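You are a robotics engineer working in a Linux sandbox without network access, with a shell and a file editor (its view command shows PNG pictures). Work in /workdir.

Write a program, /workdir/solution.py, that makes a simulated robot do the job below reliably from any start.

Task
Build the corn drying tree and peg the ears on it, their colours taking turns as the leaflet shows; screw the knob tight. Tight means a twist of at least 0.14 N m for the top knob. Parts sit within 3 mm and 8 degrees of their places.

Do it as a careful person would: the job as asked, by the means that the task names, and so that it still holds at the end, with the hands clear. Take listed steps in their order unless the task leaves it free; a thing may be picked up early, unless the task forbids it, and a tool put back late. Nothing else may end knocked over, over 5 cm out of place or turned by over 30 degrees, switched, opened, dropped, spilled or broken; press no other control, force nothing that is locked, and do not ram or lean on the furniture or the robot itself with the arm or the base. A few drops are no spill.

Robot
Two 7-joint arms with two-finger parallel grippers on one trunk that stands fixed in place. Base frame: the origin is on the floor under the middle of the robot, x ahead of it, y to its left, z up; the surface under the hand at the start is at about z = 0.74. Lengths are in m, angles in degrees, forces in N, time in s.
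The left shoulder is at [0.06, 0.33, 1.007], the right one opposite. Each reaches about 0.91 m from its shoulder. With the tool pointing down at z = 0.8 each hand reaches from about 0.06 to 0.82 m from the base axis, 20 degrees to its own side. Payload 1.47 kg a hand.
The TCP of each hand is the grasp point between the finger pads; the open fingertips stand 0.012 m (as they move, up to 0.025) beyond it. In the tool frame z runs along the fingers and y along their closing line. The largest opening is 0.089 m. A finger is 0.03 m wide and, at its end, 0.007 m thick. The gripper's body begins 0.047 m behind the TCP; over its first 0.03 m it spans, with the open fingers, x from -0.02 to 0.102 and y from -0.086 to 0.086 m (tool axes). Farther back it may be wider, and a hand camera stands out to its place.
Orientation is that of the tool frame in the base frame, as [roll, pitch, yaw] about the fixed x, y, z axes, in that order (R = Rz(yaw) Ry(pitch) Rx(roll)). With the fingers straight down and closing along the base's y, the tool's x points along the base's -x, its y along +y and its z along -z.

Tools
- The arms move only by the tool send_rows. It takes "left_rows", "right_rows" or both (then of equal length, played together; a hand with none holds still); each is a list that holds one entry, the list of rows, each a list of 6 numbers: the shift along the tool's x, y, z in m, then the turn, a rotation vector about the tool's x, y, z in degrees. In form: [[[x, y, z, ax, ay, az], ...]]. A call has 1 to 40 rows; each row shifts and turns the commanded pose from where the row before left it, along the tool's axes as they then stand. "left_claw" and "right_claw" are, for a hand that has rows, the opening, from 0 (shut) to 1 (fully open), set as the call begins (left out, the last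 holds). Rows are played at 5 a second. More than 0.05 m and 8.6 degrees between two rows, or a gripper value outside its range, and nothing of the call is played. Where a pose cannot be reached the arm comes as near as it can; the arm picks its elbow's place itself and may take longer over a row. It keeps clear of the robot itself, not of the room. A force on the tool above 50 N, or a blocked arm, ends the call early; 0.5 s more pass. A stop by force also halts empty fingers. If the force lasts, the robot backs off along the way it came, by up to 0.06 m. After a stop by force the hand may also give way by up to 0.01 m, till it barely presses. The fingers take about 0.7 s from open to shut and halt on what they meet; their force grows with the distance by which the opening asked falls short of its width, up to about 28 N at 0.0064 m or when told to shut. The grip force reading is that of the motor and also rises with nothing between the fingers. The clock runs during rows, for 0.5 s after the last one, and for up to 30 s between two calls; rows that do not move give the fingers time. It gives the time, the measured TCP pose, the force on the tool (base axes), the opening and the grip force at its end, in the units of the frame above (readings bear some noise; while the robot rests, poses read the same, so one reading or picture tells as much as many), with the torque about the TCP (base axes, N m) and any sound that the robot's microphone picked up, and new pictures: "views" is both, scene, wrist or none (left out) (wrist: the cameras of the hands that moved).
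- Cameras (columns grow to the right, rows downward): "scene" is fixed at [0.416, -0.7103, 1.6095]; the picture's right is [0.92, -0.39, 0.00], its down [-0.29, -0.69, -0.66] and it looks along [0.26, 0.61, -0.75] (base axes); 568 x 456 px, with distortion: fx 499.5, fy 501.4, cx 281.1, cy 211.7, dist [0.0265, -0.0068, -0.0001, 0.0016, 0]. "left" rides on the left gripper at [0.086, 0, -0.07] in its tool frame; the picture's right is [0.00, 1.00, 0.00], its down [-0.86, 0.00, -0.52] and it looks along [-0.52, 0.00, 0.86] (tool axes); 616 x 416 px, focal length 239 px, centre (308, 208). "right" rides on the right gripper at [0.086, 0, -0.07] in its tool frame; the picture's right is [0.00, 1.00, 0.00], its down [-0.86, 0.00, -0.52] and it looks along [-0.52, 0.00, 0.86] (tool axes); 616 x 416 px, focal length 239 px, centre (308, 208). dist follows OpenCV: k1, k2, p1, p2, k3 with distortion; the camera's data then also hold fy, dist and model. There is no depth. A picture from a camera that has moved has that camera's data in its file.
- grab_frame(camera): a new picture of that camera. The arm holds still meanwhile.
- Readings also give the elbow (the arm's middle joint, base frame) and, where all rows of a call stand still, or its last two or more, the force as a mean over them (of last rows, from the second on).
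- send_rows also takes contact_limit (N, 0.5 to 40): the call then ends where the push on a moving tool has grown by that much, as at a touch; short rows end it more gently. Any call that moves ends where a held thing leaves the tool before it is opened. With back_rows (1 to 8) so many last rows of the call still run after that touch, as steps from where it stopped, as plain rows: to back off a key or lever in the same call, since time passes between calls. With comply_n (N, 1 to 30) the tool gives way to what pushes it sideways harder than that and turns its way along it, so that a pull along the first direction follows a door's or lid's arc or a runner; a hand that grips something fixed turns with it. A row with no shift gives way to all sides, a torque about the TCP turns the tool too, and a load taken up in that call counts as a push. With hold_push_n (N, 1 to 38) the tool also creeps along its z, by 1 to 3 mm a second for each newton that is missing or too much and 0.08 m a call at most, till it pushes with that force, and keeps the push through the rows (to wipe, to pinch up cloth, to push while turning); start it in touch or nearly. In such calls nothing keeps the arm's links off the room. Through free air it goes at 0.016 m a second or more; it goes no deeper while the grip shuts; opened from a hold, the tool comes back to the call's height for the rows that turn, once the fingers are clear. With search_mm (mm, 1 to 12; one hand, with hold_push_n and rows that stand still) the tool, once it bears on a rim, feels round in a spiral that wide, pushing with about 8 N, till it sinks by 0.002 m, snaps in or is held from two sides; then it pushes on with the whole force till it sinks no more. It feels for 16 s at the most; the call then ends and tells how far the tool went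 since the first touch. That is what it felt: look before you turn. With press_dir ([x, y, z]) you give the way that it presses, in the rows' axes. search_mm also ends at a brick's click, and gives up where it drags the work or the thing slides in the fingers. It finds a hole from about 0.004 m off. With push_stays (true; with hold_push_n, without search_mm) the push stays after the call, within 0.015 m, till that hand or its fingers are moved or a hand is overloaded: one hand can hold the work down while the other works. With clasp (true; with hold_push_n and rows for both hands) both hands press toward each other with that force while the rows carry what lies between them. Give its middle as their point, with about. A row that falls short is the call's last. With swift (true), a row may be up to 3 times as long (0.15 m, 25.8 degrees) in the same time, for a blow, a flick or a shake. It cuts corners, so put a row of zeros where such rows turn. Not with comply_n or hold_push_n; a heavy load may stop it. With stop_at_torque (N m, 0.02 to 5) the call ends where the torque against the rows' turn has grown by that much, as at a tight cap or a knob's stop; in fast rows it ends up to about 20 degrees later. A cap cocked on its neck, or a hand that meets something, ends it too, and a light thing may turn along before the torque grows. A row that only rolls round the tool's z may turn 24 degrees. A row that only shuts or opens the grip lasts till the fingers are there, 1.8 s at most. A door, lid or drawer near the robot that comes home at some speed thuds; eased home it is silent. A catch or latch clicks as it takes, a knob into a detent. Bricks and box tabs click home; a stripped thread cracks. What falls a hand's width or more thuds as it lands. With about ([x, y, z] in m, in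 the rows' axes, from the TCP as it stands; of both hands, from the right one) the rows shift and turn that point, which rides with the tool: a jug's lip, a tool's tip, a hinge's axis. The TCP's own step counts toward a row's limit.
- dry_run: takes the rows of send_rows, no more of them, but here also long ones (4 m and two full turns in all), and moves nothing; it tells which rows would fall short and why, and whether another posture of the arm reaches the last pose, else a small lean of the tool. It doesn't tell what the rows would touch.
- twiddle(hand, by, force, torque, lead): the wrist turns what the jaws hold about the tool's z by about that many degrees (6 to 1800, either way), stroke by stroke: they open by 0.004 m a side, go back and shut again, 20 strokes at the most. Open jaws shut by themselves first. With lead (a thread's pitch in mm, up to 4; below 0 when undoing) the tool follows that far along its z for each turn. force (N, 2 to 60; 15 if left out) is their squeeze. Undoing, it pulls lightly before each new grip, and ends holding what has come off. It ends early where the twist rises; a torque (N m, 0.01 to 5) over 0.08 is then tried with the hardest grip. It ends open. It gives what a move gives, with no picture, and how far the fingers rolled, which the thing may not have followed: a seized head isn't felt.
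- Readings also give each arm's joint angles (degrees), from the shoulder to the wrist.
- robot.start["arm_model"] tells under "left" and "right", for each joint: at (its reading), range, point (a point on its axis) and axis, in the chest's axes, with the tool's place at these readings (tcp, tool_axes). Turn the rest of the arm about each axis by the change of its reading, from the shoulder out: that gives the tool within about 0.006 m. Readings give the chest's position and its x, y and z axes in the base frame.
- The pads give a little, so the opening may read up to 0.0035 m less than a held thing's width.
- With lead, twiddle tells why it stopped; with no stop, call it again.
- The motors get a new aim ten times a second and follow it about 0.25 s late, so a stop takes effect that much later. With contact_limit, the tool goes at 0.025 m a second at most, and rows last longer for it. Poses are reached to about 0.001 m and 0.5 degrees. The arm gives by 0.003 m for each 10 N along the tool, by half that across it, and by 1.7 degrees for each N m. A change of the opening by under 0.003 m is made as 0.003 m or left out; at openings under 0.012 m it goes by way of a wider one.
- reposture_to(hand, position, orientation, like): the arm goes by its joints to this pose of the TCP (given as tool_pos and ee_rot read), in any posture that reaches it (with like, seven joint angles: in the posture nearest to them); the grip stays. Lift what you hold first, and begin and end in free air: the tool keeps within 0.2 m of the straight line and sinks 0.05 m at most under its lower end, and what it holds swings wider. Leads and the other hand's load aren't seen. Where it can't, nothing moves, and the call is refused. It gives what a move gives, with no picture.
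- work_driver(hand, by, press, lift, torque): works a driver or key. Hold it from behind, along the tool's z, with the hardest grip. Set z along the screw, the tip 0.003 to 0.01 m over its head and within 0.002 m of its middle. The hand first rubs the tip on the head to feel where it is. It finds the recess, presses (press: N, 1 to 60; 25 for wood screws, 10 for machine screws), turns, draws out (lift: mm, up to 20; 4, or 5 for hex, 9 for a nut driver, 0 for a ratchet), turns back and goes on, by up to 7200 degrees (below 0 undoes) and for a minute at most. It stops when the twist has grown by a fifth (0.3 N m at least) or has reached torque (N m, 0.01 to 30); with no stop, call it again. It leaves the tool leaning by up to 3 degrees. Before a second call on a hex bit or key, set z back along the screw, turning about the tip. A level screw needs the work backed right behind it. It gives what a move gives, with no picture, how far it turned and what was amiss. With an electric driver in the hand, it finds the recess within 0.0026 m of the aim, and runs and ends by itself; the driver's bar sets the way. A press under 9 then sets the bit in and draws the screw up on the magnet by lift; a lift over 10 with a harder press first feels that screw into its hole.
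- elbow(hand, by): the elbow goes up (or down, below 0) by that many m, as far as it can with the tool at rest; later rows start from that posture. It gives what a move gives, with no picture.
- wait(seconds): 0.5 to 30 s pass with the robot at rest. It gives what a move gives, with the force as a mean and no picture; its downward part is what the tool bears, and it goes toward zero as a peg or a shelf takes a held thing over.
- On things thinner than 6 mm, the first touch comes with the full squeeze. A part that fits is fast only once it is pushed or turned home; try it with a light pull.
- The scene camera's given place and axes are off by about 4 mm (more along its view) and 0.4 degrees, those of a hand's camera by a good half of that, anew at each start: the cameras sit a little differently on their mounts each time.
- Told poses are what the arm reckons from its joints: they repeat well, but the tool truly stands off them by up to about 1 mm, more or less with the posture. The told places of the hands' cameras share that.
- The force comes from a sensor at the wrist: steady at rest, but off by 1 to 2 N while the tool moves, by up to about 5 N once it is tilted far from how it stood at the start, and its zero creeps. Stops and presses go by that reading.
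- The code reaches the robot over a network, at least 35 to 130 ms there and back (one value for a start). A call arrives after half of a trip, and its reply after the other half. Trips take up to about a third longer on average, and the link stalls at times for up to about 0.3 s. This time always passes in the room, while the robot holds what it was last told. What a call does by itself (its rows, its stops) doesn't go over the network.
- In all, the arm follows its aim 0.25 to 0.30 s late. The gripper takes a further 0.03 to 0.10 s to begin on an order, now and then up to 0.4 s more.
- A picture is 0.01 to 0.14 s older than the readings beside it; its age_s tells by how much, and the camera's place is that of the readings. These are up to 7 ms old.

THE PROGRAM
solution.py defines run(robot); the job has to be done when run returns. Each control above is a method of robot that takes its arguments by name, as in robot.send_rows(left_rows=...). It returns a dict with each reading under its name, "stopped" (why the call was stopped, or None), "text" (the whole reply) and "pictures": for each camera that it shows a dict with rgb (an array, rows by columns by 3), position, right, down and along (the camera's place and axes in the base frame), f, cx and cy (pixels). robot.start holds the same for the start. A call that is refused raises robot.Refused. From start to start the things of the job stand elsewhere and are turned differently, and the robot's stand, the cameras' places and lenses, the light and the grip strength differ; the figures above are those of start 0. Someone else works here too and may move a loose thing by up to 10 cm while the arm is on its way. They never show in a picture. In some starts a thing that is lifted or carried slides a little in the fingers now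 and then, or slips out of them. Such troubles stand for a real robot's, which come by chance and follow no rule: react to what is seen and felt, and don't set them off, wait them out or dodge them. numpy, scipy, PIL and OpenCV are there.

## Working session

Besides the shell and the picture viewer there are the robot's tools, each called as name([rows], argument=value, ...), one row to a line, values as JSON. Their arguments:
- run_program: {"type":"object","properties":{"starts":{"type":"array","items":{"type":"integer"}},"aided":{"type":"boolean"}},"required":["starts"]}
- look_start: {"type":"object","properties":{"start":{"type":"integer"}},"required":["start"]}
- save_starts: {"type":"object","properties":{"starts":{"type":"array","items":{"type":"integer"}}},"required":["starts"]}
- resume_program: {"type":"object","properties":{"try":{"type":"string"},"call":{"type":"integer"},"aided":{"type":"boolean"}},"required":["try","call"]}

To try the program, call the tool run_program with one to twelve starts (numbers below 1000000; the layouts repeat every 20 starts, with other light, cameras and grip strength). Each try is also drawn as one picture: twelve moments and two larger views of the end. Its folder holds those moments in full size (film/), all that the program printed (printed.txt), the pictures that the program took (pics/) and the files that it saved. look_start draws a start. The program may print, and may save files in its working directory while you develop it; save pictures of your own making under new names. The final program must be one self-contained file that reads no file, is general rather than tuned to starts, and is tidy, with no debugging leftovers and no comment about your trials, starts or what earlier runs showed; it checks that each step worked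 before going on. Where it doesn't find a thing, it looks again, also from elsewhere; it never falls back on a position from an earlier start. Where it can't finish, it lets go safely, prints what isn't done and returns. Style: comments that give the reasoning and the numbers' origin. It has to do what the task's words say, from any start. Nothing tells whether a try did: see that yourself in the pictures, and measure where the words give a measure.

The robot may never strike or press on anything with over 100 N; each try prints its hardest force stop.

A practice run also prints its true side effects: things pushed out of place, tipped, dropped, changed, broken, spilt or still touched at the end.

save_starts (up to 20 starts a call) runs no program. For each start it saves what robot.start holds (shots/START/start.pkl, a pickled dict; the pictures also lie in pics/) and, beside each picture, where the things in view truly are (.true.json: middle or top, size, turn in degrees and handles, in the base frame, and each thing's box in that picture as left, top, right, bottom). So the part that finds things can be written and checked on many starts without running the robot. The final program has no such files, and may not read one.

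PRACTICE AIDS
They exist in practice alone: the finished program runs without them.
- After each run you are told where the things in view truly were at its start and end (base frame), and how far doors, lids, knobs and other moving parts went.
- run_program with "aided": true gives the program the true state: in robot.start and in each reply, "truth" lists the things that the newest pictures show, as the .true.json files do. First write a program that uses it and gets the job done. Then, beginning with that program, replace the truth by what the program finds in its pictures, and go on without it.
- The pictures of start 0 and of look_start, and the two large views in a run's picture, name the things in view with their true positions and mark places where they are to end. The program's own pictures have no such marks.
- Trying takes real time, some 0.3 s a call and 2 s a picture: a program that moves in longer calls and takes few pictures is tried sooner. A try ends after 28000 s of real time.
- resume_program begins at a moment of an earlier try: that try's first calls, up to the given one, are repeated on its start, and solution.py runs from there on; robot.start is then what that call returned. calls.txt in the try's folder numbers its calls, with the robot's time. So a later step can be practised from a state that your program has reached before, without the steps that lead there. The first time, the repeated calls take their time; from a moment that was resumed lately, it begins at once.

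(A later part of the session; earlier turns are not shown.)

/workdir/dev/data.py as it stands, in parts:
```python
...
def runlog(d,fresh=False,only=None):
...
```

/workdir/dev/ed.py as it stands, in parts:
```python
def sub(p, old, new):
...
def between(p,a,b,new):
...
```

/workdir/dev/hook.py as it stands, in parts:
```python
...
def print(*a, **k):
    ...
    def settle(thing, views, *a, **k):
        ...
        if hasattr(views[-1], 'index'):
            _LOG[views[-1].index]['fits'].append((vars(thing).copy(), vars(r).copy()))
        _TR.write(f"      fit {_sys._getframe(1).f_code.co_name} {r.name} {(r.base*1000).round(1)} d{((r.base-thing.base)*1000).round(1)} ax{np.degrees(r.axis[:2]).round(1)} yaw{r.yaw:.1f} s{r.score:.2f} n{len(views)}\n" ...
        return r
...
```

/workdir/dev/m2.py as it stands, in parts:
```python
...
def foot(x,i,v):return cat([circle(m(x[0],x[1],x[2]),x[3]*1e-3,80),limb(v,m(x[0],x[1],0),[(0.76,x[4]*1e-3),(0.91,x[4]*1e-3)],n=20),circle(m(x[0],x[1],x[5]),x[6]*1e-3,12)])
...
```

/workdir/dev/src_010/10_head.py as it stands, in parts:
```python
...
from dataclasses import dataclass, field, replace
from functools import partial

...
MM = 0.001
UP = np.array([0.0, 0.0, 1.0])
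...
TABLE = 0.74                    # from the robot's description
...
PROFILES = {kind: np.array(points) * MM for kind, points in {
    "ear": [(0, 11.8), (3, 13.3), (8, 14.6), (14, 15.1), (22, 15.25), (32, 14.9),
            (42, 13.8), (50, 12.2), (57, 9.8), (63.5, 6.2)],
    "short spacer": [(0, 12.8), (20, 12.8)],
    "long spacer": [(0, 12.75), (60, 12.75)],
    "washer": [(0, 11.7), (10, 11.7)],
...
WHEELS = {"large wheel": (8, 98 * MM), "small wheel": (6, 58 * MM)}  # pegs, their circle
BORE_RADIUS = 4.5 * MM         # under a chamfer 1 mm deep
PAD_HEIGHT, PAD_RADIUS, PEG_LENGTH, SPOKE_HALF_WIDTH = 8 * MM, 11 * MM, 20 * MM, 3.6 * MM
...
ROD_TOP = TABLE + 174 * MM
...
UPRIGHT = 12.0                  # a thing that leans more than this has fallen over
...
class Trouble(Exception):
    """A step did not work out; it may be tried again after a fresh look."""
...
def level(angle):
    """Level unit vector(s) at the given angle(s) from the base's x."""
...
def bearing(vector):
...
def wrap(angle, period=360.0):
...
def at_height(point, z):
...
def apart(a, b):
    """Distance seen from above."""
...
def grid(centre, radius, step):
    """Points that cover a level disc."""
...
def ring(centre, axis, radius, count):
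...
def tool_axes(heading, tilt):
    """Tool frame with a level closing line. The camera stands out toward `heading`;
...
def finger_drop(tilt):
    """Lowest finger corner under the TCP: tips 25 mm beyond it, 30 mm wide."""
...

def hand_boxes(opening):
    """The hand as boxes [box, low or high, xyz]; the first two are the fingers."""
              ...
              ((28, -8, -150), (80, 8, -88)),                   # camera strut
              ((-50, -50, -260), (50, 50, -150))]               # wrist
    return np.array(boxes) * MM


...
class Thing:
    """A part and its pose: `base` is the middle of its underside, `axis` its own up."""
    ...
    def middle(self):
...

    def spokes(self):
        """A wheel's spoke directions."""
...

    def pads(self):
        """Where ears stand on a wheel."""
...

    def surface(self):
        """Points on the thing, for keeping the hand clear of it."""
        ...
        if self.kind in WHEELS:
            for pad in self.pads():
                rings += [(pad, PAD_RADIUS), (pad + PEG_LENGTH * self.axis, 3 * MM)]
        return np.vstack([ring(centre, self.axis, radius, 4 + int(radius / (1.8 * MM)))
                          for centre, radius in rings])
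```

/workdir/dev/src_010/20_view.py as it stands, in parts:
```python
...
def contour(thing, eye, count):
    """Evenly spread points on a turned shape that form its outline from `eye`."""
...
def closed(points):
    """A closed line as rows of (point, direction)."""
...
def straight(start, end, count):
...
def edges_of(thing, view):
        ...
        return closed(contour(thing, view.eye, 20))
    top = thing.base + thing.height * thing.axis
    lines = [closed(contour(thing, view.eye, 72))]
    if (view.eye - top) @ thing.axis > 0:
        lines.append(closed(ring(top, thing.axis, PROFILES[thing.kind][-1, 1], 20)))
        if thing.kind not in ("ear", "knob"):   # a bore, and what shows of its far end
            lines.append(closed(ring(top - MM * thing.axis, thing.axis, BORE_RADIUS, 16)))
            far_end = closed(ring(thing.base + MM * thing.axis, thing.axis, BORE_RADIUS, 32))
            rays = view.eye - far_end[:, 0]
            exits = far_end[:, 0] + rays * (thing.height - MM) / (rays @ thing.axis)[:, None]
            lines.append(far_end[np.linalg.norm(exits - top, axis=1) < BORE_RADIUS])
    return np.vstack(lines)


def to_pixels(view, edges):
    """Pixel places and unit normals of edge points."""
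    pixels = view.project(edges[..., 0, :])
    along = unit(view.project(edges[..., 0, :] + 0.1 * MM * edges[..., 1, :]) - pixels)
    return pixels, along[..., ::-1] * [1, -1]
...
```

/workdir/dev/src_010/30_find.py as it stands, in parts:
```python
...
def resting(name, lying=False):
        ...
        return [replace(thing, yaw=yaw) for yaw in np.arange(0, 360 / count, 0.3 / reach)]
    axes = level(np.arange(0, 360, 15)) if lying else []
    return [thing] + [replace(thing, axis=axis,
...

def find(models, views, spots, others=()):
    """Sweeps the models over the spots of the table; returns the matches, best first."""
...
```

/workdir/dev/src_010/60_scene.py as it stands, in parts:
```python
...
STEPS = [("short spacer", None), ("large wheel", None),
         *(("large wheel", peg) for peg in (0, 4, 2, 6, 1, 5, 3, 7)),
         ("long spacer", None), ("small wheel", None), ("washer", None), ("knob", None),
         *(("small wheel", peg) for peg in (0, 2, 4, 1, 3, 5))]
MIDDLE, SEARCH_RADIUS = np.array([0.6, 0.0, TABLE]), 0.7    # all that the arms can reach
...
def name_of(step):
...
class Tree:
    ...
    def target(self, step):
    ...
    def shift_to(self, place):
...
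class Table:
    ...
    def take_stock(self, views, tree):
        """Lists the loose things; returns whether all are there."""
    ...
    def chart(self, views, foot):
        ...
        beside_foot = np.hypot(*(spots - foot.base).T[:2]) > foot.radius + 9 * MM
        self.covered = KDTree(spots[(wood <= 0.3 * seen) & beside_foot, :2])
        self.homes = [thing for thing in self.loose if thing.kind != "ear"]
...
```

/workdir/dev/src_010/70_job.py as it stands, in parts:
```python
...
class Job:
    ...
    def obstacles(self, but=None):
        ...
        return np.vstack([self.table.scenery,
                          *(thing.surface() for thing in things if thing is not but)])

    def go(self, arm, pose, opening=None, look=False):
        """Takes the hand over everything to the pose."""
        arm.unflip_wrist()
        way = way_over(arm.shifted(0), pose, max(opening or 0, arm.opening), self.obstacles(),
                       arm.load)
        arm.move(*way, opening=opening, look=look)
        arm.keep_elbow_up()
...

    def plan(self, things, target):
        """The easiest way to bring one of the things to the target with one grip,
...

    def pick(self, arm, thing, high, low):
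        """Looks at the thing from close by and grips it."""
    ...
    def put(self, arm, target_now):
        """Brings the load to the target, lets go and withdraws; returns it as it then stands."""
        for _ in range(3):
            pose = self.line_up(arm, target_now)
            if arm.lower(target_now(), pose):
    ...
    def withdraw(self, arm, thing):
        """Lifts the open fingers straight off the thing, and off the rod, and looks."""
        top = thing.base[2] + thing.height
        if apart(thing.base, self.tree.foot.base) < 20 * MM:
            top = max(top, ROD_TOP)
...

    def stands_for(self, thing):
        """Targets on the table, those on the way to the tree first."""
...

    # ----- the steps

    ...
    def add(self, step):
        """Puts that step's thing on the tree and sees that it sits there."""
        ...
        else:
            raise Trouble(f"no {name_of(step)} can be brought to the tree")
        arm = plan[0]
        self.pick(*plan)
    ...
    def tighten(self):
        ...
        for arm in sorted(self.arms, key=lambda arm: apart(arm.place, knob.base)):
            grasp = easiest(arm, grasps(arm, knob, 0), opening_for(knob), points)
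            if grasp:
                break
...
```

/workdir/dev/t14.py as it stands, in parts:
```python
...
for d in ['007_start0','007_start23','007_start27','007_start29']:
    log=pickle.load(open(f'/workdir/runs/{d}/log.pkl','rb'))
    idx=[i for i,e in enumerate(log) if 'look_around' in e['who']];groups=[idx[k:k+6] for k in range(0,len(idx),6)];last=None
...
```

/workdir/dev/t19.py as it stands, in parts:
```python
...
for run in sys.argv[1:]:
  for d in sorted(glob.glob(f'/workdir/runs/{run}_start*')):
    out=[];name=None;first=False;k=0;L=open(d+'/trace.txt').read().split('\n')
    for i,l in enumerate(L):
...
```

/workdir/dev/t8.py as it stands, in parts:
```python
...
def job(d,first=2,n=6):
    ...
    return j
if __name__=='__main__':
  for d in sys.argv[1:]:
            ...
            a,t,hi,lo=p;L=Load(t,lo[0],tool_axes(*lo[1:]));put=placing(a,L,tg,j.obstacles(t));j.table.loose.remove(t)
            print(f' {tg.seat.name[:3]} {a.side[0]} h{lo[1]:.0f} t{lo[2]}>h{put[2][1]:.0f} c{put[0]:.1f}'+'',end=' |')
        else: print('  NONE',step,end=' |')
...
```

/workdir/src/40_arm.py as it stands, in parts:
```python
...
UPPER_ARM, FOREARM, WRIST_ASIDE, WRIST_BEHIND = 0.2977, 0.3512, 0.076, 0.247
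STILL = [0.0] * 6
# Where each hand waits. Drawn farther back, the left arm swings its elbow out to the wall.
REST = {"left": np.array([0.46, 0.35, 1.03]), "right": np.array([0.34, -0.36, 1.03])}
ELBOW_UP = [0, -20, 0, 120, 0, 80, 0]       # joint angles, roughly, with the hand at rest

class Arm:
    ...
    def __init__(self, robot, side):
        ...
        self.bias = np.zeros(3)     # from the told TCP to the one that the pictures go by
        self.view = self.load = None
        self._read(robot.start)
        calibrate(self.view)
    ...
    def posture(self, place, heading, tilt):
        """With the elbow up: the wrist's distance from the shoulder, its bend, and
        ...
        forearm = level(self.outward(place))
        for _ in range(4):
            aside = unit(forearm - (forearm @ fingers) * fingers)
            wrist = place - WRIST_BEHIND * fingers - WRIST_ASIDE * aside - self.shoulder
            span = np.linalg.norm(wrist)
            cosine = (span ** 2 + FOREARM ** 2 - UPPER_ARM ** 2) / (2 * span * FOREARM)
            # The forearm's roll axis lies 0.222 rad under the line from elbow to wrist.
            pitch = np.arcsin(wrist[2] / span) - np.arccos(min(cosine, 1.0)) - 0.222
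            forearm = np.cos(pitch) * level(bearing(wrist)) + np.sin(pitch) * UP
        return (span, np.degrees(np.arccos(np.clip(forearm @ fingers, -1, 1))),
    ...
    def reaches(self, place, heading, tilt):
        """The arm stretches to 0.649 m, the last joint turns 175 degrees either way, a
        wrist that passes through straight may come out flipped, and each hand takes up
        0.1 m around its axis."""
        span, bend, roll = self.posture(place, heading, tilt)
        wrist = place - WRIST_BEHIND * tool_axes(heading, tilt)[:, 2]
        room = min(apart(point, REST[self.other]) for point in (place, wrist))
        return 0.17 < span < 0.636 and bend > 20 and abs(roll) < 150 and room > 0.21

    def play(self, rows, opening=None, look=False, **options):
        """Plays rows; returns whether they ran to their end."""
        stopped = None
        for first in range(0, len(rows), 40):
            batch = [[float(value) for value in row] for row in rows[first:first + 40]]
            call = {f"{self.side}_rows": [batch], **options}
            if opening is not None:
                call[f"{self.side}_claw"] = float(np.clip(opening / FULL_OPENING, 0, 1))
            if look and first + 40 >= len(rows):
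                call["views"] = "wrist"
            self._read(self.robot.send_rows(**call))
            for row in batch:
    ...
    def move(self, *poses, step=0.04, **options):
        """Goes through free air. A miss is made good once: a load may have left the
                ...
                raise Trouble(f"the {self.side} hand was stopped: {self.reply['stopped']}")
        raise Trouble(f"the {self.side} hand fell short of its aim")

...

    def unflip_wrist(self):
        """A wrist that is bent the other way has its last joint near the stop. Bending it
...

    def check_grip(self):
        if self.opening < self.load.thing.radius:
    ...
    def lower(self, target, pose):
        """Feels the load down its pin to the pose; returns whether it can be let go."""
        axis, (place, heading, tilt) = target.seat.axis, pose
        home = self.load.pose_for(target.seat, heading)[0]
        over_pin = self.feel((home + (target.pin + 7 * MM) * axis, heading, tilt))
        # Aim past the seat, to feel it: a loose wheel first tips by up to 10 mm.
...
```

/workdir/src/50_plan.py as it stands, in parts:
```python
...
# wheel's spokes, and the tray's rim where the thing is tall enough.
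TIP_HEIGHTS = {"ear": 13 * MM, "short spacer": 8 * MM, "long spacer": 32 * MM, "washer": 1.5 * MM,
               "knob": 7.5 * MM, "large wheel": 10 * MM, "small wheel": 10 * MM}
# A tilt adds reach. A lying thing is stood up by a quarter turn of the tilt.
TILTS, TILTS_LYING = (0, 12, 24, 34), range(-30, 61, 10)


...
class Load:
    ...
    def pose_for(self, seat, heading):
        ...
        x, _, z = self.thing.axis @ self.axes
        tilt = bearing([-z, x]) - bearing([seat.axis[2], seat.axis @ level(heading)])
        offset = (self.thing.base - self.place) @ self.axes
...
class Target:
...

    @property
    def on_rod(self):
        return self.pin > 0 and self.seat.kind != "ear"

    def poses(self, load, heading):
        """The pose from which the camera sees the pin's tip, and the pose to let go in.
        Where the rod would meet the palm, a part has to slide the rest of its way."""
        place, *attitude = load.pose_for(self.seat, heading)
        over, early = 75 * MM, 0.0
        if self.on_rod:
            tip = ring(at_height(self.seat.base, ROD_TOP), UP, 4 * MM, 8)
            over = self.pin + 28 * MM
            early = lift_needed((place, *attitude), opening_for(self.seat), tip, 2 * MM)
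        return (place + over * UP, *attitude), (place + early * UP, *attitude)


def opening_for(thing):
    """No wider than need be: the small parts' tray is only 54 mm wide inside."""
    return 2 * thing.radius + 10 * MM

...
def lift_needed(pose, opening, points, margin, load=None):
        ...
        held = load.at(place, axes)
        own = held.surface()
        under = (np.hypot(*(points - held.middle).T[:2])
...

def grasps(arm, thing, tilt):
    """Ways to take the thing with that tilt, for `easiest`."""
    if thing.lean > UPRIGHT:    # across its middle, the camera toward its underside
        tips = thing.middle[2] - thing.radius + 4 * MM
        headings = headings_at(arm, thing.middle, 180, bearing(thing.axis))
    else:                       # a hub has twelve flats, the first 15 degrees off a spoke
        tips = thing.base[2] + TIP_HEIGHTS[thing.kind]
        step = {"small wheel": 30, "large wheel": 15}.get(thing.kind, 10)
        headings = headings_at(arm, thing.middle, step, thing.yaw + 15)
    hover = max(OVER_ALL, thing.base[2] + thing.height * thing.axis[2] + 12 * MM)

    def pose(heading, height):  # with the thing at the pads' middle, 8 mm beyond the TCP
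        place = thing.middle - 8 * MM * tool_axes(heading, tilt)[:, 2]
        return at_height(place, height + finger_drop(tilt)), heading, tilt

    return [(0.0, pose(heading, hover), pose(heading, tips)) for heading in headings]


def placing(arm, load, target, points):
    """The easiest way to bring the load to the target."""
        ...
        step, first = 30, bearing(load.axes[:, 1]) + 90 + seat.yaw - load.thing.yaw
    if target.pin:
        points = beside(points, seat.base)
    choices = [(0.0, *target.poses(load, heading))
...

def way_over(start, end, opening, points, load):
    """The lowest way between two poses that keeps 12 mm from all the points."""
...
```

View /workdir/v/a.png

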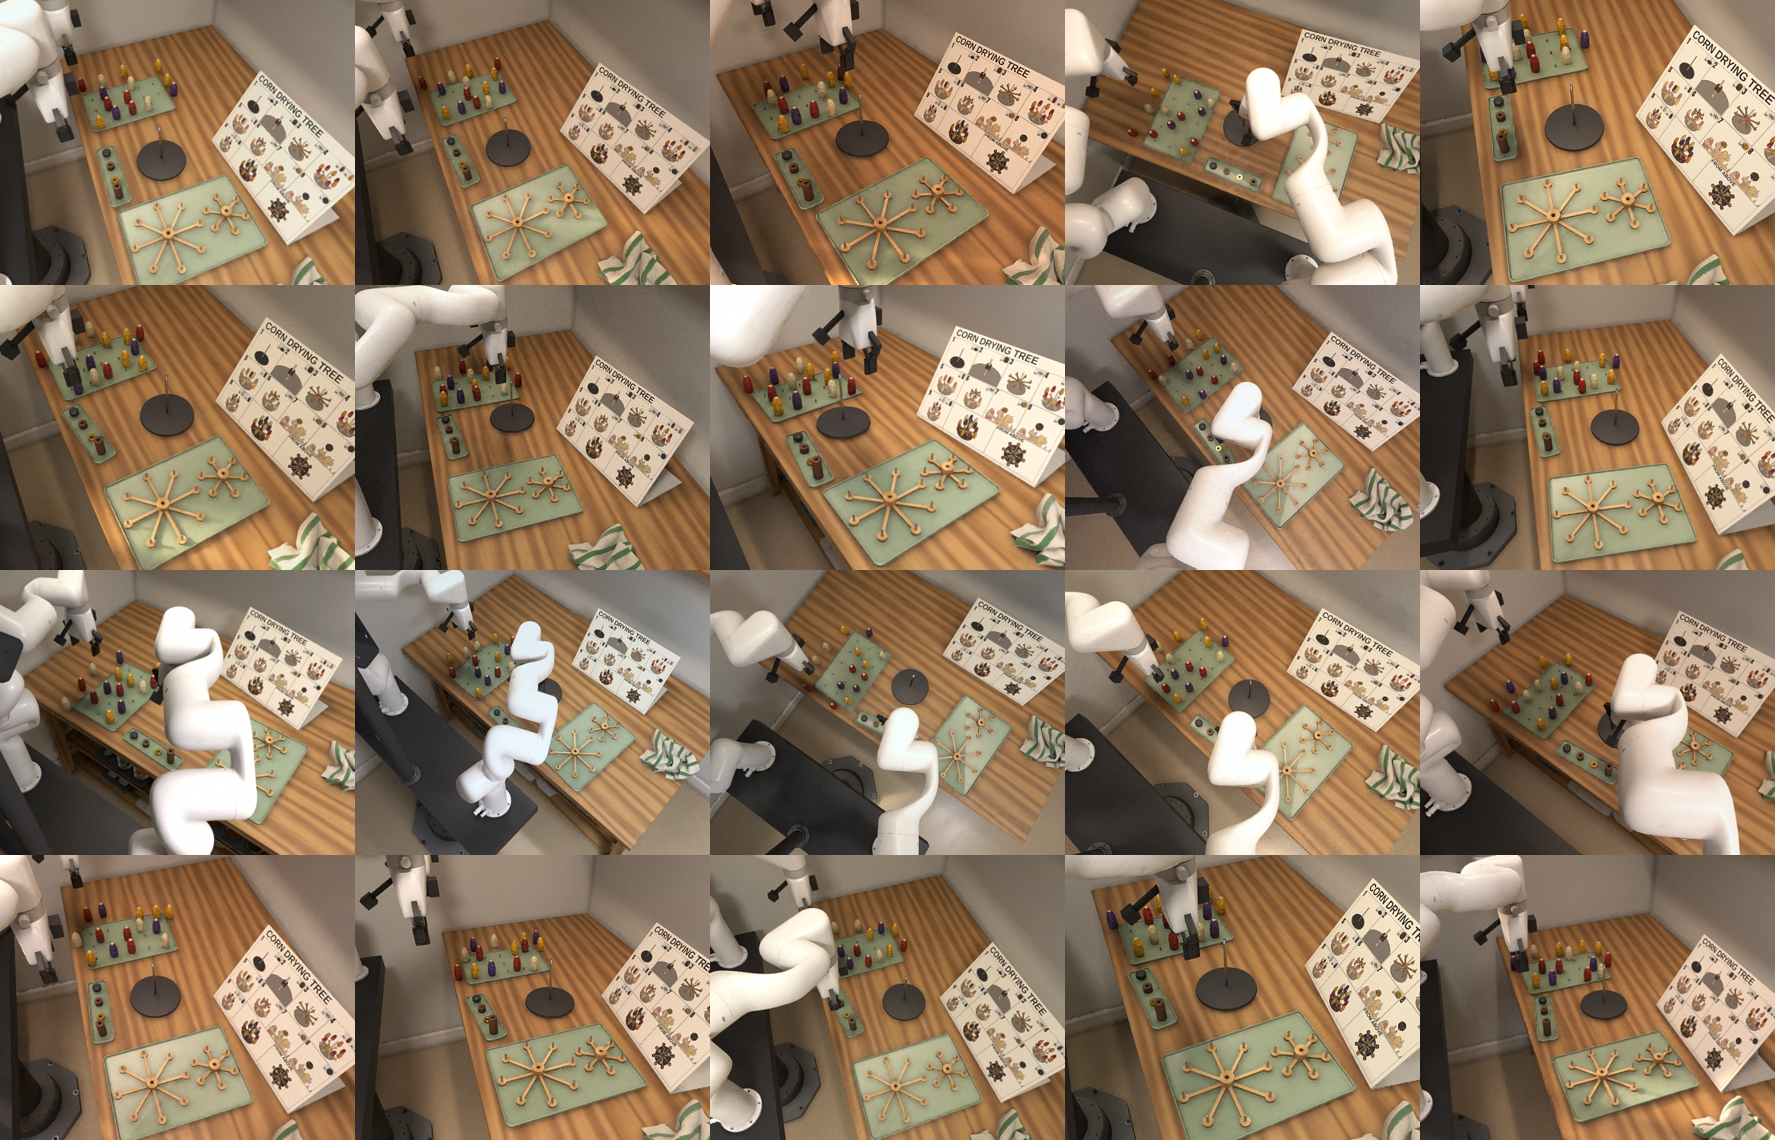

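```bash
cd /workdir/dev && python3 - <<'E'
from ed import *
# ---- head
sub('10_head.py','''              ((-50, -50, -260), (50, 50, -150))]               # wrist''','''              ((-50, -50, -190), (50, 50, -150)),               # force sensor
              ((-65, -65, -310), (65, 65, -190))]               # wrist''')
sub('10_head.py','''def hand_boxes(opening):''','''def least_height(tilt, floor):
    """The lowest that the TCP may go with the fingers over the floor, and with the
    camera and the box on the hand's back (see hand_boxes) over the trays' rims."""
    cosine, sine, _ = level(tilt)
    body_drop = max(-113 * sine - 56 * cosine, 62 * sine - 72 * cosine) * MM
    return max(floor + finger_drop(tilt), TABLE + 15 * MM + body_drop)


def hand_boxes(opening):''')
sub('10_head.py','''    def spokes(self):''','''    @property
    def lying(self):
        return UPRIGHT < self.lean < 180 - UPRIGHT

    @property
    def extent(self):
        """Heights of its lowest and its highest point."""
        half = self.radius if self.lying else self.height / 2
        return self.middle[2] - half, self.middle[2] + half

    def laid(self, direction):
        """This standing thing, laid on its side in the same place."""
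        axis = level(direction)
        return replace(self, axis=axis, base=self.base + self.radius * UP - axis * self.height / 2)

    def reversed(self):
        return replace(self, axis=-self.axis, base=self.base + self.height * self.axis)

    def spokes(self):''')
sub('10_head.py','''            for pad in self.pads():
                rings += [(pad, PAD_RADIUS), (pad + PEG_LENGTH * self.axis, 3 * MM)]
''','''            for pad, spoke in zip(self.pads(), self.spokes()):
                rings += [(pad, PAD_RADIUS), (pad + PEG_LENGTH * self.axis, 3 * MM)]
                rings += [(pad - inward * spoke, SPOKE_HALF_WIDTH)
                          for inward in np.arange(22 * MM, WHEELS[self.kind][1] - 20 * MM, 15 * MM)]
''')
# ---- view
between('20_view.py','    top = thing.base + thing.height * thing.axis\n    lines','def to_pixels','''    lines = [closed(contour(thing, view.eye, 72))]
    for end, side in ((-1, thing), (0, thing.reversed())):
        face = side.base + side.height * side.axis
        if (view.eye - face) @ side.axis < 0:
            continue
        lines.append(closed(ring(face, side.axis, PROFILES[thing.kind][end, 1], 20)))
        if thing.kind not in ("ear", "knob"):   # a bore, and what shows of its far end
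            lines.append(closed(ring(face - MM * side.axis, side.axis, BORE_RADIUS, 16)))
            far_end = closed(ring(side.base + MM * side.axis, side.axis, BORE_RADIUS, 32))
            rays = view.eye - far_end[:, 0]
            exits = far_end[:, 0] + rays * (side.height - MM) / (rays @ side.axis)[:, None]
            lines.append(far_end[np.linalg.norm(exits - face, axis=1) < BORE_RADIUS])
    return np.vstack(lines)


''')
# ---- find
between('30_find.py','    axes = level(np.arange(0, 360, 15)) if lying else []','def find(','''    return [thing.laid(direction) for direction in range(0, 360, 15)] if lying else [thing]


''')
# ---- arm
between('40_arm.py','        """The arm stretches to 0.649','    def play','''        """The arm stretches to 0.649 m, the last joint turns 175 degrees either way, a
        wrist that passes through straight may come out flipped, and each hand takes up
        0.1 m around its axis. Tilted farther, the hand would hang under its fingertips."""
        if not -40 < tilt < 66:
            return False
        span, bend, roll = self.posture(place, heading, tilt)
        wrist = place - WRIST_BEHIND * tool_axes(heading, tilt)[:, 2]
        room = min(apart(point, REST[self.other]) for point in (place, wrist))
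        return 0.17 < span < 0.636 and bend > 20 and abs(roll) < 150 and room > 0.21

    def eased(self, place, heading, tilt):
        """The pose with the least tilt that this place allows. The hand swings about in
        such poses only: tilted far, its wrist could pass through straight."""
        if -5 < tilt < 28:
            return place, heading, tilt
        within = [less for less in TILTS if self.posture(place, heading, less)[0] < 0.62]
        return place, heading, min(within, default=tilt)

''')
between('40_arm.py','    def unflip_wrist','    def check_grip','''    def untwist(self):
        """The shoulder or the wrist may have flipped over, which brings joints near their
        stops. Undoing that swings the hand, so it is done high up."""
        if self.stuck or self.joints[5] < 0 or abs(self.joints[2]) > 100 or abs(self.joints[4]) > 140:
            high = REST[self.side] + 0.07 * UP
            self.feel(self.shifted((high - self.aim) * UP), limit=10)
            self.command("reposture_to", position=high.tolist(), orientation=[180, 0, 0], like=ELBOW_UP)
            self.stuck = False

''')
sub('40_arm.py','''        raise Trouble(f"the {self.side} hand fell short of its aim")''','''        self.stuck = True
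        raise Trouble(f"the {self.side} hand fell short of its aim")''')
sub('40_arm.py','''        self.view = self.load = None
''','''        self.view, self.load, self.stuck = None, None, False
''')
sub('40_arm.py','''STILL = [0.0] * 6
''','''STILL = [0.0] * 6
# A tilt adds reach. A fallen thing is stood up by a quarter turn between the outermost two.
TILTS, TILTS_FALLEN = (0, 12, 24, 34), (-32, -20, -10, 0, 12, 24, 34, 46, 58)
''')
sub('40_arm.py','''        axis, (place, heading, tilt) = target.seat.axis, pose
        home = self.load.pose_for(target.seat, heading)[0]
''','''        place, heading, tilt = pose
        axis, home = UP, place
        if target.pin:
            axis, home = target.seat.axis, self.load.pose_for(target.seat, heading)[0]
''')
# ---- plan
sub('50_plan.py','''# A tilt adds reach. A lying thing is stood up by a quarter turn of the tilt.
TILTS, TILTS_LYING = (0, 12, 24, 34), range(-30, 61, 10)
''','')
sub('50_plan.py','"short spacer": 8 * MM','"short spacer": 4 * MM')
sub('50_plan.py','''tilt = bearing([-z, x]) - bearing([seat.axis[2], seat.axis @ level(heading)])''','''tilt = wrap(bearing([-z, x]) - bearing([seat.axis[2], seat.axis @ level(heading)]))''')
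between('50_plan.py','        """The pose from which the camera sees','def opening_for','''        """The pose from which the camera sees the pin's tip, and the pose to let go in.
        That is higher than the seat where the hand would meet the rod or the table."""
        place, heading, tilt = load.pose_for(self.seat, heading)
        if self.on_rod:
            tip = ring(at_height(self.seat.base, ROD_TOP), UP, 4 * MM, 8)
            early = lift_needed((place, heading, tilt), opening_for(self.seat), tip, 2 * MM)
            over = self.pin + 28 * MM
        else:
            early = max(least_height(tilt, self.seat.extent[0] + MM) - place[2], 0)
            over = early + 75 * MM
        return (place + over * UP, heading, tilt), (place + early * UP, heading, tilt)


''')
between('50_plan.py','def grasps(','def placing','''def grasps(arm, thing, tilt):
    """Ways to take the thing with that tilt, as (high pose, low pose)."""
    bottom, top = thing.extent
    if thing.lying:
        tips, headings = 4 * MM, headings_at(arm, thing.middle, 180, bearing(thing.axis))
    else:                       # a hub has twelve flats, the first 15 degrees off a spoke
        step = {"small wheel": 30, "large wheel": 15}.get(thing.kind, 10)
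        tips, headings = TIP_HEIGHTS[thing.kind], headings_at(arm, thing.middle, step, thing.yaw + 15)
    for heading in headings:
        if thing.lying:         # so far along it that it can be stood down in this grip
            place = thing.base + thing.axis * min(thing.height / 2 + 12 * MM, 32 * MM)
        else:                   # at the middle of the pads, 8 mm beyond the TCP
            place = thing.middle - 8 * MM * tool_axes(heading, tilt)[:, 2]
        yield [(at_height(place, least_height(tilt, floor)), heading, tilt)
               for floor in (max(OVER_ALL, top + 12 * MM), bottom + tips)]


''')
sub('50_plan.py','''    if target.pin:
        points = beside''','''    if seat.lying:
        step, first = 180, bearing(seat.axis)
    if target.pin:
        points = beside''')
between('50_plan.py','def way_over',None,'''def way_over(poses, opening, points, load):
    """The lowest way along the poses that keeps 12 mm from all the points."""
    way, bends = [np.r_[poses[0]]], set()
    for end in (np.r_[pose] for pose in poses[1:]):
        count = int(max(apart(way[-1], end) / (10 * MM), np.linalg.norm((end - way[-1])[3:]) / 5))
        if (end != way[-1]).any():
            way += list(np.linspace(way[-1], end, count + 2)[1:])
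            bends.add(len(way) - 1)
    way, corners = np.array(way), []
    for index, values in enumerate(way):
        values[2] = max(values[2], OVER_ALL + finger_drop(values[4]))
        values[2] += lift_needed((values[:3], *values[3:]), opening, points, 12 * MM, load)
        # Like a string drawn over the heights: corners that lie under it drop out.
        while len(corners) > 1 and way[corners[-1], 2] < 0.5 * MM + np.interp(
                corners[-1], [corners[-2], index], way[[corners[-2], index], 2]):
            corners.pop()
        corners.append(index)
    way[:, 2] = np.interp(range(len(way)), corners, way[corners, 2])
    return [(values[:3], *values[3:]) for values in way[sorted(bends.union(corners))]] + poses[-1:]


''')
# ---- scene
between('60_scene.py','        self.covered = KDTree',None,'''        covered = spots[(wood <= 0.3 * seen) & beside_foot]
        self.covered = KDTree(covered[:, :2])
        self.homes = [thing for thing in self.loose if thing.kind != "ear"]
        wheels = [thing.base for thing in self.homes if thing.kind in WHEELS]
        for x, y, _ in sorted(wheels, key=lambda base: base[0])[-1:]:
            # The leaflet leans back on its stand, from 0.12 m behind the farther wheel on.
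            leaflet = np.array([(x + 0.11 + rise / 2, y + aside, TABLE + rise)
                                for rise in np.arange(0.02, 0.25, 0.03)
                                for aside in np.arange(-0.24, 0.34, 0.03)])
            # Whatever lies to the right of the wheels' tray is no part of the kit.
            clutter = covered[(covered[:, 1] < y - 0.18) & (covered[:, 0] > x - 0.2)][::11]
            self.scenery = np.vstack([self.scenery, leaflet, clutter + 50 * MM * UP])
            self.spots = self.spots[(self.spots[:, 0] < x + 0.15) | (self.spots[:, 1] > y + 0.34)]

    def free_spots(self, thing, points):
        """Flat places to put the thing on, with room for the fingers around them."""
        if thing.kind in WHEELS:
            spots = [home.base for home in self.homes if home.kind == thing.kind]
        else:       # bare wood, and where parts have stood on the trays
            spots = [spot for spot in grid(MIDDLE, SEARCH_RADIUS, 30 * MM)
                     if self.covered.query(spot[:2])[0] > 40 * MM]
            for home in self.homes:
                spots += list(grid(home.base, 65 * MM * (home.kind in WHEELS), 30 * MM))
        room = KDTree(points[:, :2])
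        return [spot for spot in spots if room.query(spot[:2])[0] > 42 * MM]


''')
# ---- job
between('70_job.py','        arm.unflip_wrist()','        arm.move(*way','''        arm.untwist()
        start = arm.shifted(0)
        way = way_over([start, arm.eased(*start), arm.eased(*pose), pose],
                       max(opening or 0, arm.opening), self.obstacles(), arm.load)
''')
between('70_job.py','    def plan(self','    def pick(','''    def grips(self, thing):
        """The easiest grip on the thing for each arm and tilt, as (cost, arm, thing,
        high pose, low pose)."""
        def shunned(low):       # after a grip has failed, another one is preferred
            return sum(4 for place, heading, _ in self.failed_grips
                       if apart(place, low[0]) < 15 * MM and abs(wrap(heading - low[1], 180)) < 25)

        points, grips = self.obstacles(but=thing), []
        for arm, tilt in itertools.product(self.arms, TILTS_FALLEN if thing.lean > UPRIGHT else TILTS):
            choices = [(shunned(low), high, low) for high, low in grasps(arm, thing, tilt)]
            grasp = easiest(arm, choices, opening_for(thing), points)
            if grasp:           # near things first, and each hand on its own side
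                cost = grasp[0] + apart(arm.place, thing.base) - 4 * arm.sign * thing.base[1]
                grips.append((cost, arm, thing, *grasp[1:]))
        return grips

    def plan(self, grips, target):
        """Of the grips, the one that brings its thing to the target most easily, or None."""
        plans = []
        for cost, arm, thing, high, low in grips:
            load = Load(thing, low[0], tool_axes(*low[1:]))
            put = placing(arm, load, target, self.obstacles(but=thing))
            if put:
                plans.append((cost + put[0], arm, thing, high, low))
        return min(plans, key=lambda plan: plan[0])[1:] if plans else None

''')
between('70_job.py','    def stands_for','    # ----- the steps','''    def routes(self, thing):
        """Halts on the table, those on the way to the tree first: a place to stand the
        thing on, or else one to lay it on before it is stood up there."""
        spots = self.table.free_spots(thing, self.obstacles(but=thing))
        spots.sort(key=lambda spot: apart(spot, thing.middle) + apart(spot, self.tree.foot.base))
        stands = [Target(replace(thing, base=spot, axis=UP)) for spot in spots]
        return [[stand] for stand in stands] + [
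            [Target(stand.seat.laid(direction)), stand]
            for stand in stands for direction in range(0, 360, 30) if thing.kind not in WHEELS]

    def set_down(self, arm, halt):
        thing = self.put(arm, lambda: halt)
        self.table.loose.append(replace(halt.seat, yaw=thing.yaw))

    def bring_closer(self, things, target):
        """Takes one of the things to the first halt of a route that leads to the target."""
        for thing in things:
            grips = self.grips(thing)
            for route in self.routes(thing):
                plan = self.plan(grips, route[0])
                if plan and all(self.plan(self.grips(halt.seat), after)
                                for halt, after in zip(route, [*route[1:], target])):
                    self.pick(*plan)
                    self.set_down(plan[0], route[0])
                    return
        raise Trouble(f"no {target.seat.name} can be taken" if things
                      else f"no {target.seat.name} is to be seen")

    def let_go(self):
        """Leaves both hands empty, with what they held put down on the table."""
        for arm in self.arms:
            if arm.load and arm.opening < arm.load.thing.radius:
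                arm.load = None
            if arm.load:
                halts = (halt for halt, *_ in self.routes(arm.load.at(arm.place, arm.axes))
                         if placing(arm, arm.load, halt, self.obstacles()))
                for halt in itertools.islice(halts, 1):
                    self.set_down(arm, halt)

''')
between('70_job.py','        for _ in range(3):\n            things =','        else:\n            raise Trouble(f"no {name_of','''        for _ in range(4):
            things = [thing for thing in self.table.loose if thing.name == name_of(step)]
            plan = self.plan([grip for thing in things if thing.lean <= UPRIGHT
                              for grip in self.grips(thing)], target)
            if plan:
                break
            self.bring_closer(things, target)
''')
sub('70_job.py','''            grasp = easiest(arm, grasps(arm, knob, 0), opening_for(knob), points)
''','''            choices = [(0.0, *poses) for poses in grasps(arm, knob, 0)]
            grasp = easiest(arm, choices, opening_for(knob), points)
''')
sub('70_job.py','top = thing.base[2] + thing.height\n','top = thing.extent[1]\n')
sub('70_job.py','thing.surface() for thing','thing.surface for thing')
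sub('50_plan.py','held.surface()','held.surface')
sub('10_head.py','    def surface(self):','    @cached_property\n    def surface(self):')
sub('10_head.py','from functools import partial','from functools import cached_property, partial')
E
grep -n "\.base *=\|\.base\[.*\] *=[^=]\|\.axis *=[^=]\|\.yaw *=[^=]" ../src/*.py; sed -i 's/(vars(thing).copy(), vars(r).copy())/(vars(replace(thing)), vars(replace(r)))/' hook.py
cat > t23.py <<'E'
# offline: replay each survey of a drop run; compare fallen things with the truth; plan the recovery
from t8 import *
import re
def alltruth(V):
    out=[]
    for v in V:
        for t in v.e['truth'] or []:
            if not any(o['name']==t['name'] and apart(o['centre'],t['centre'])<.004 for o in out): out.append(t)
    return out
def surveys(d):
    log=pickle.load(open(f'/workdir/runs/{d}/log.pkl','rb'));G=[];done=0
    for i,e in enumerate(log):
        if e['opening']>.088 and i>1:
            if not(G and G[-1][-1]==i-1): G.append([])
            G[-1].append(i)
    return log,G
def state(j,log,upto):
    j.tree.done=[];j.tree.wheels={};L=open(j.dir+'/trace.txt').read();L=L[:L.index(f' PIC{upto} ')]
    for m in re.finditer(r'fit (confirm|track) (.*?) \[(.*?)\] .* yaw(\S+) s(\S+)',L):
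        if float(m[5])<.5: continue
        b=np.array([float(x) for x in m[3].split()])/1000;n=m[2]
        if n=='foot' or n in WHEELS: j.tree.shift_to(b)
        if n in WHEELS: j.tree.wheels[n]=Thing(n,b,yaw=float(m[4]))
        if m[1]=='confirm':
            c=[s for s in STEPS if name_of(s)==n and s not in j.tree.done and (s[1] is None or s[0] in j.tree.wheels)]
            if c: j.tree.done.append(min(c,key=lambda s:apart(j.tree.target(s).seat.base,b)))
def tryplan(j,t):
    step=next(s for s in STEPS if name_of(s)==t.name and s not in j.tree.done);tg=j.tree.target(step);out=[];keep=list(j.table.loose)
    j.pick=lambda a,th,hi,lo:(out.append(f'{a.side[0]} h{lo[1]:.0f} t{lo[2]}'),j.table.loose.remove(th))
    j.set_down=lambda a,h:(out.append(f"{'bed' if h.seat.lying else 'stand'}{h.seat.middle[:2].round(2)}"),j.table.loose.append(h.seat))
    t0=time.time()
    try:
        for _ in range(3):
            if t.lean>UPRIGHT: j.bring_closer([t],tg);t=j.table.loose[-1]
    except Trouble as e: out.append(f'FAIL grips={len(j.grips(t))}')
    j.table.loose=keep
    return ' '.join(out)+f' {time.time()-t0:.0f}s'
if __name__=='__main__':
  for d in sys.argv[1:]:
    log,G=surveys(d);j=job(d);j.dir='/workdir/runs/'+d;known=[]
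    for g in G[1:]:
        V=[v for v in runlog(d,only=g[:6]) if v];T=[t for t in alltruth(V) if t['tilt']>12 and not any(apart(k,t['centre'])<.004 for k in known)]
        if not T: continue
        state(j,log,g[0]);ok=j.table.take_stock(V,j.tree)
        for t in T:
            known.append(t['centre']);m=[x for x in j.table.loose if apart(x.middle,t['centre'])<.015]
            print(' ',g[0],t['name'],t['centre'],t['tilt'],'all' if ok else 'short','->',*(f"d{((x.middle-t['centre'])*1000).round()} lean{x.lean:.0f} s{x.score:.2f} "+tryplan(j,x) for x in m),flush=True)
E
for d in 60 63 65 68 69 74 77; do echo 011_start$d; done | timeout 570 xargs -P 2 -n 1 sh -c 'python3 t23.py $0 > /tmp/$0.txt 2>&1'; cat /tmp/011_start*.txt | grep -v rounds | cut -c1-200
```

```text
  36 red corn ear [0.736, 0.033, 0.755] 95 all -> d[-0. -1. -2.] lean95 s0.89 FAIL grips=0 0s
  24 yellow corn ear [0.517, -0.041, 0.755] 95 all -> d[-1.  1.  1.] lean95 s0.75 FAIL grips=0 0s
  46 red corn ear [0.461, 0.223, 0.763] 77 all -> d[-1.  1. -1.] lean75 s0.89 FAIL grips=0 0s
  82 red corn ear [0.485, 0.236, 0.76] 88 all -> d[-0. -0. -1.] lean87 s0.90 l h-58 t12 bed[0.63 0.18] l h30 t-32 stand[0.63 0.18] 15s
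  18 yellow corn ear [0.45, -0.029, 0.754] 95 all -> d[-0. -2.  1.] lean95 s0.73 FAIL grips=0 0s
  24 yellow corn ear [0.496, -0.068, 0.755] 95 all -> d[1. 1. 1.] lean94 s0.78 FAIL grips=0 0s
  54 yellow corn ear [0.558, 0.05, 0.759] 95 all -> d[ 0.  2. -2.] lean94 s0.91 FAIL grips=0 1s
  61 red corn ear [0.491, 0.116, 0.758] 95 all -> d[-1.  0. -4.] lean96 s0.90 r h-44 t0 bed[ 0.63 -0.27] r h-90 t-32 stand[ 0.63 -0.27] 7s
  10 short spacer [0.58, 0.196, 0.753] 90 short ->
  17 yellow corn ear [0.661, 0.076, 0.759] 94 all -> d[ 2. -1. -3.] lean91 s0.76 FAIL grips=0 0s
  24 yellow corn ear [0.849, 0.148, 0.755] 95 all -> d[ 2.  2. -0.] lean90 s0.63 FAIL grips=0 0s
  64 red corn ear [0.742, 0.199, 0.759] 95 short -> d[ 1.  1. -2.] lean97 s0.87 l h97 t-32 stand[0.75 0.  ] 0s
  71 red corn ear [0.594, 0.014, 0.755] 95 all -> d[ 2.  1. -0.] lean94 s0.75 FAIL grips=0 0s
```

```bash
cd /workdir && ls && ls dev src && wc -l src/*.py
```

```text
__pycache__
build.sh
dev
lib_dev.py
pics
runs
shots
solution.py
src
start0
summ.py
v
dev:
around.sh
data.py
drop.py
e1.py
e2.py
e3.py
e4.py
e5.py
ed.py
f.sh
f1.py
hook.py
m1.py
m2.py
m3.py
m4.py
m5.py
mont.py
show.py
solution_010.py
src_010
t1.py
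t10.py
t11.py
t12.py
t13.py
t14.py
t15.py
t16.py
t17.py
t18.py
t19.py
t2.py
t20.py
t21.py
t22.py
t23.py
t3.py
t4.py
t5.py
t6.py
t7.py
t8.py
t9.py
tr.sh
vlib.py
xf.npy
xlib.py

src:
10_head.py
20_view.py
30_find.py
40_arm.py
50_plan.py
60_scene.py
70_job.py
  260 src/10_head.py
  234 src/20_view.py
  195 src/30_find.py
  221 src/40_arm.py
  163 src/50_plan.py
  185 src/60_scene.py
  338 src/70_job.py
 1596 total
```

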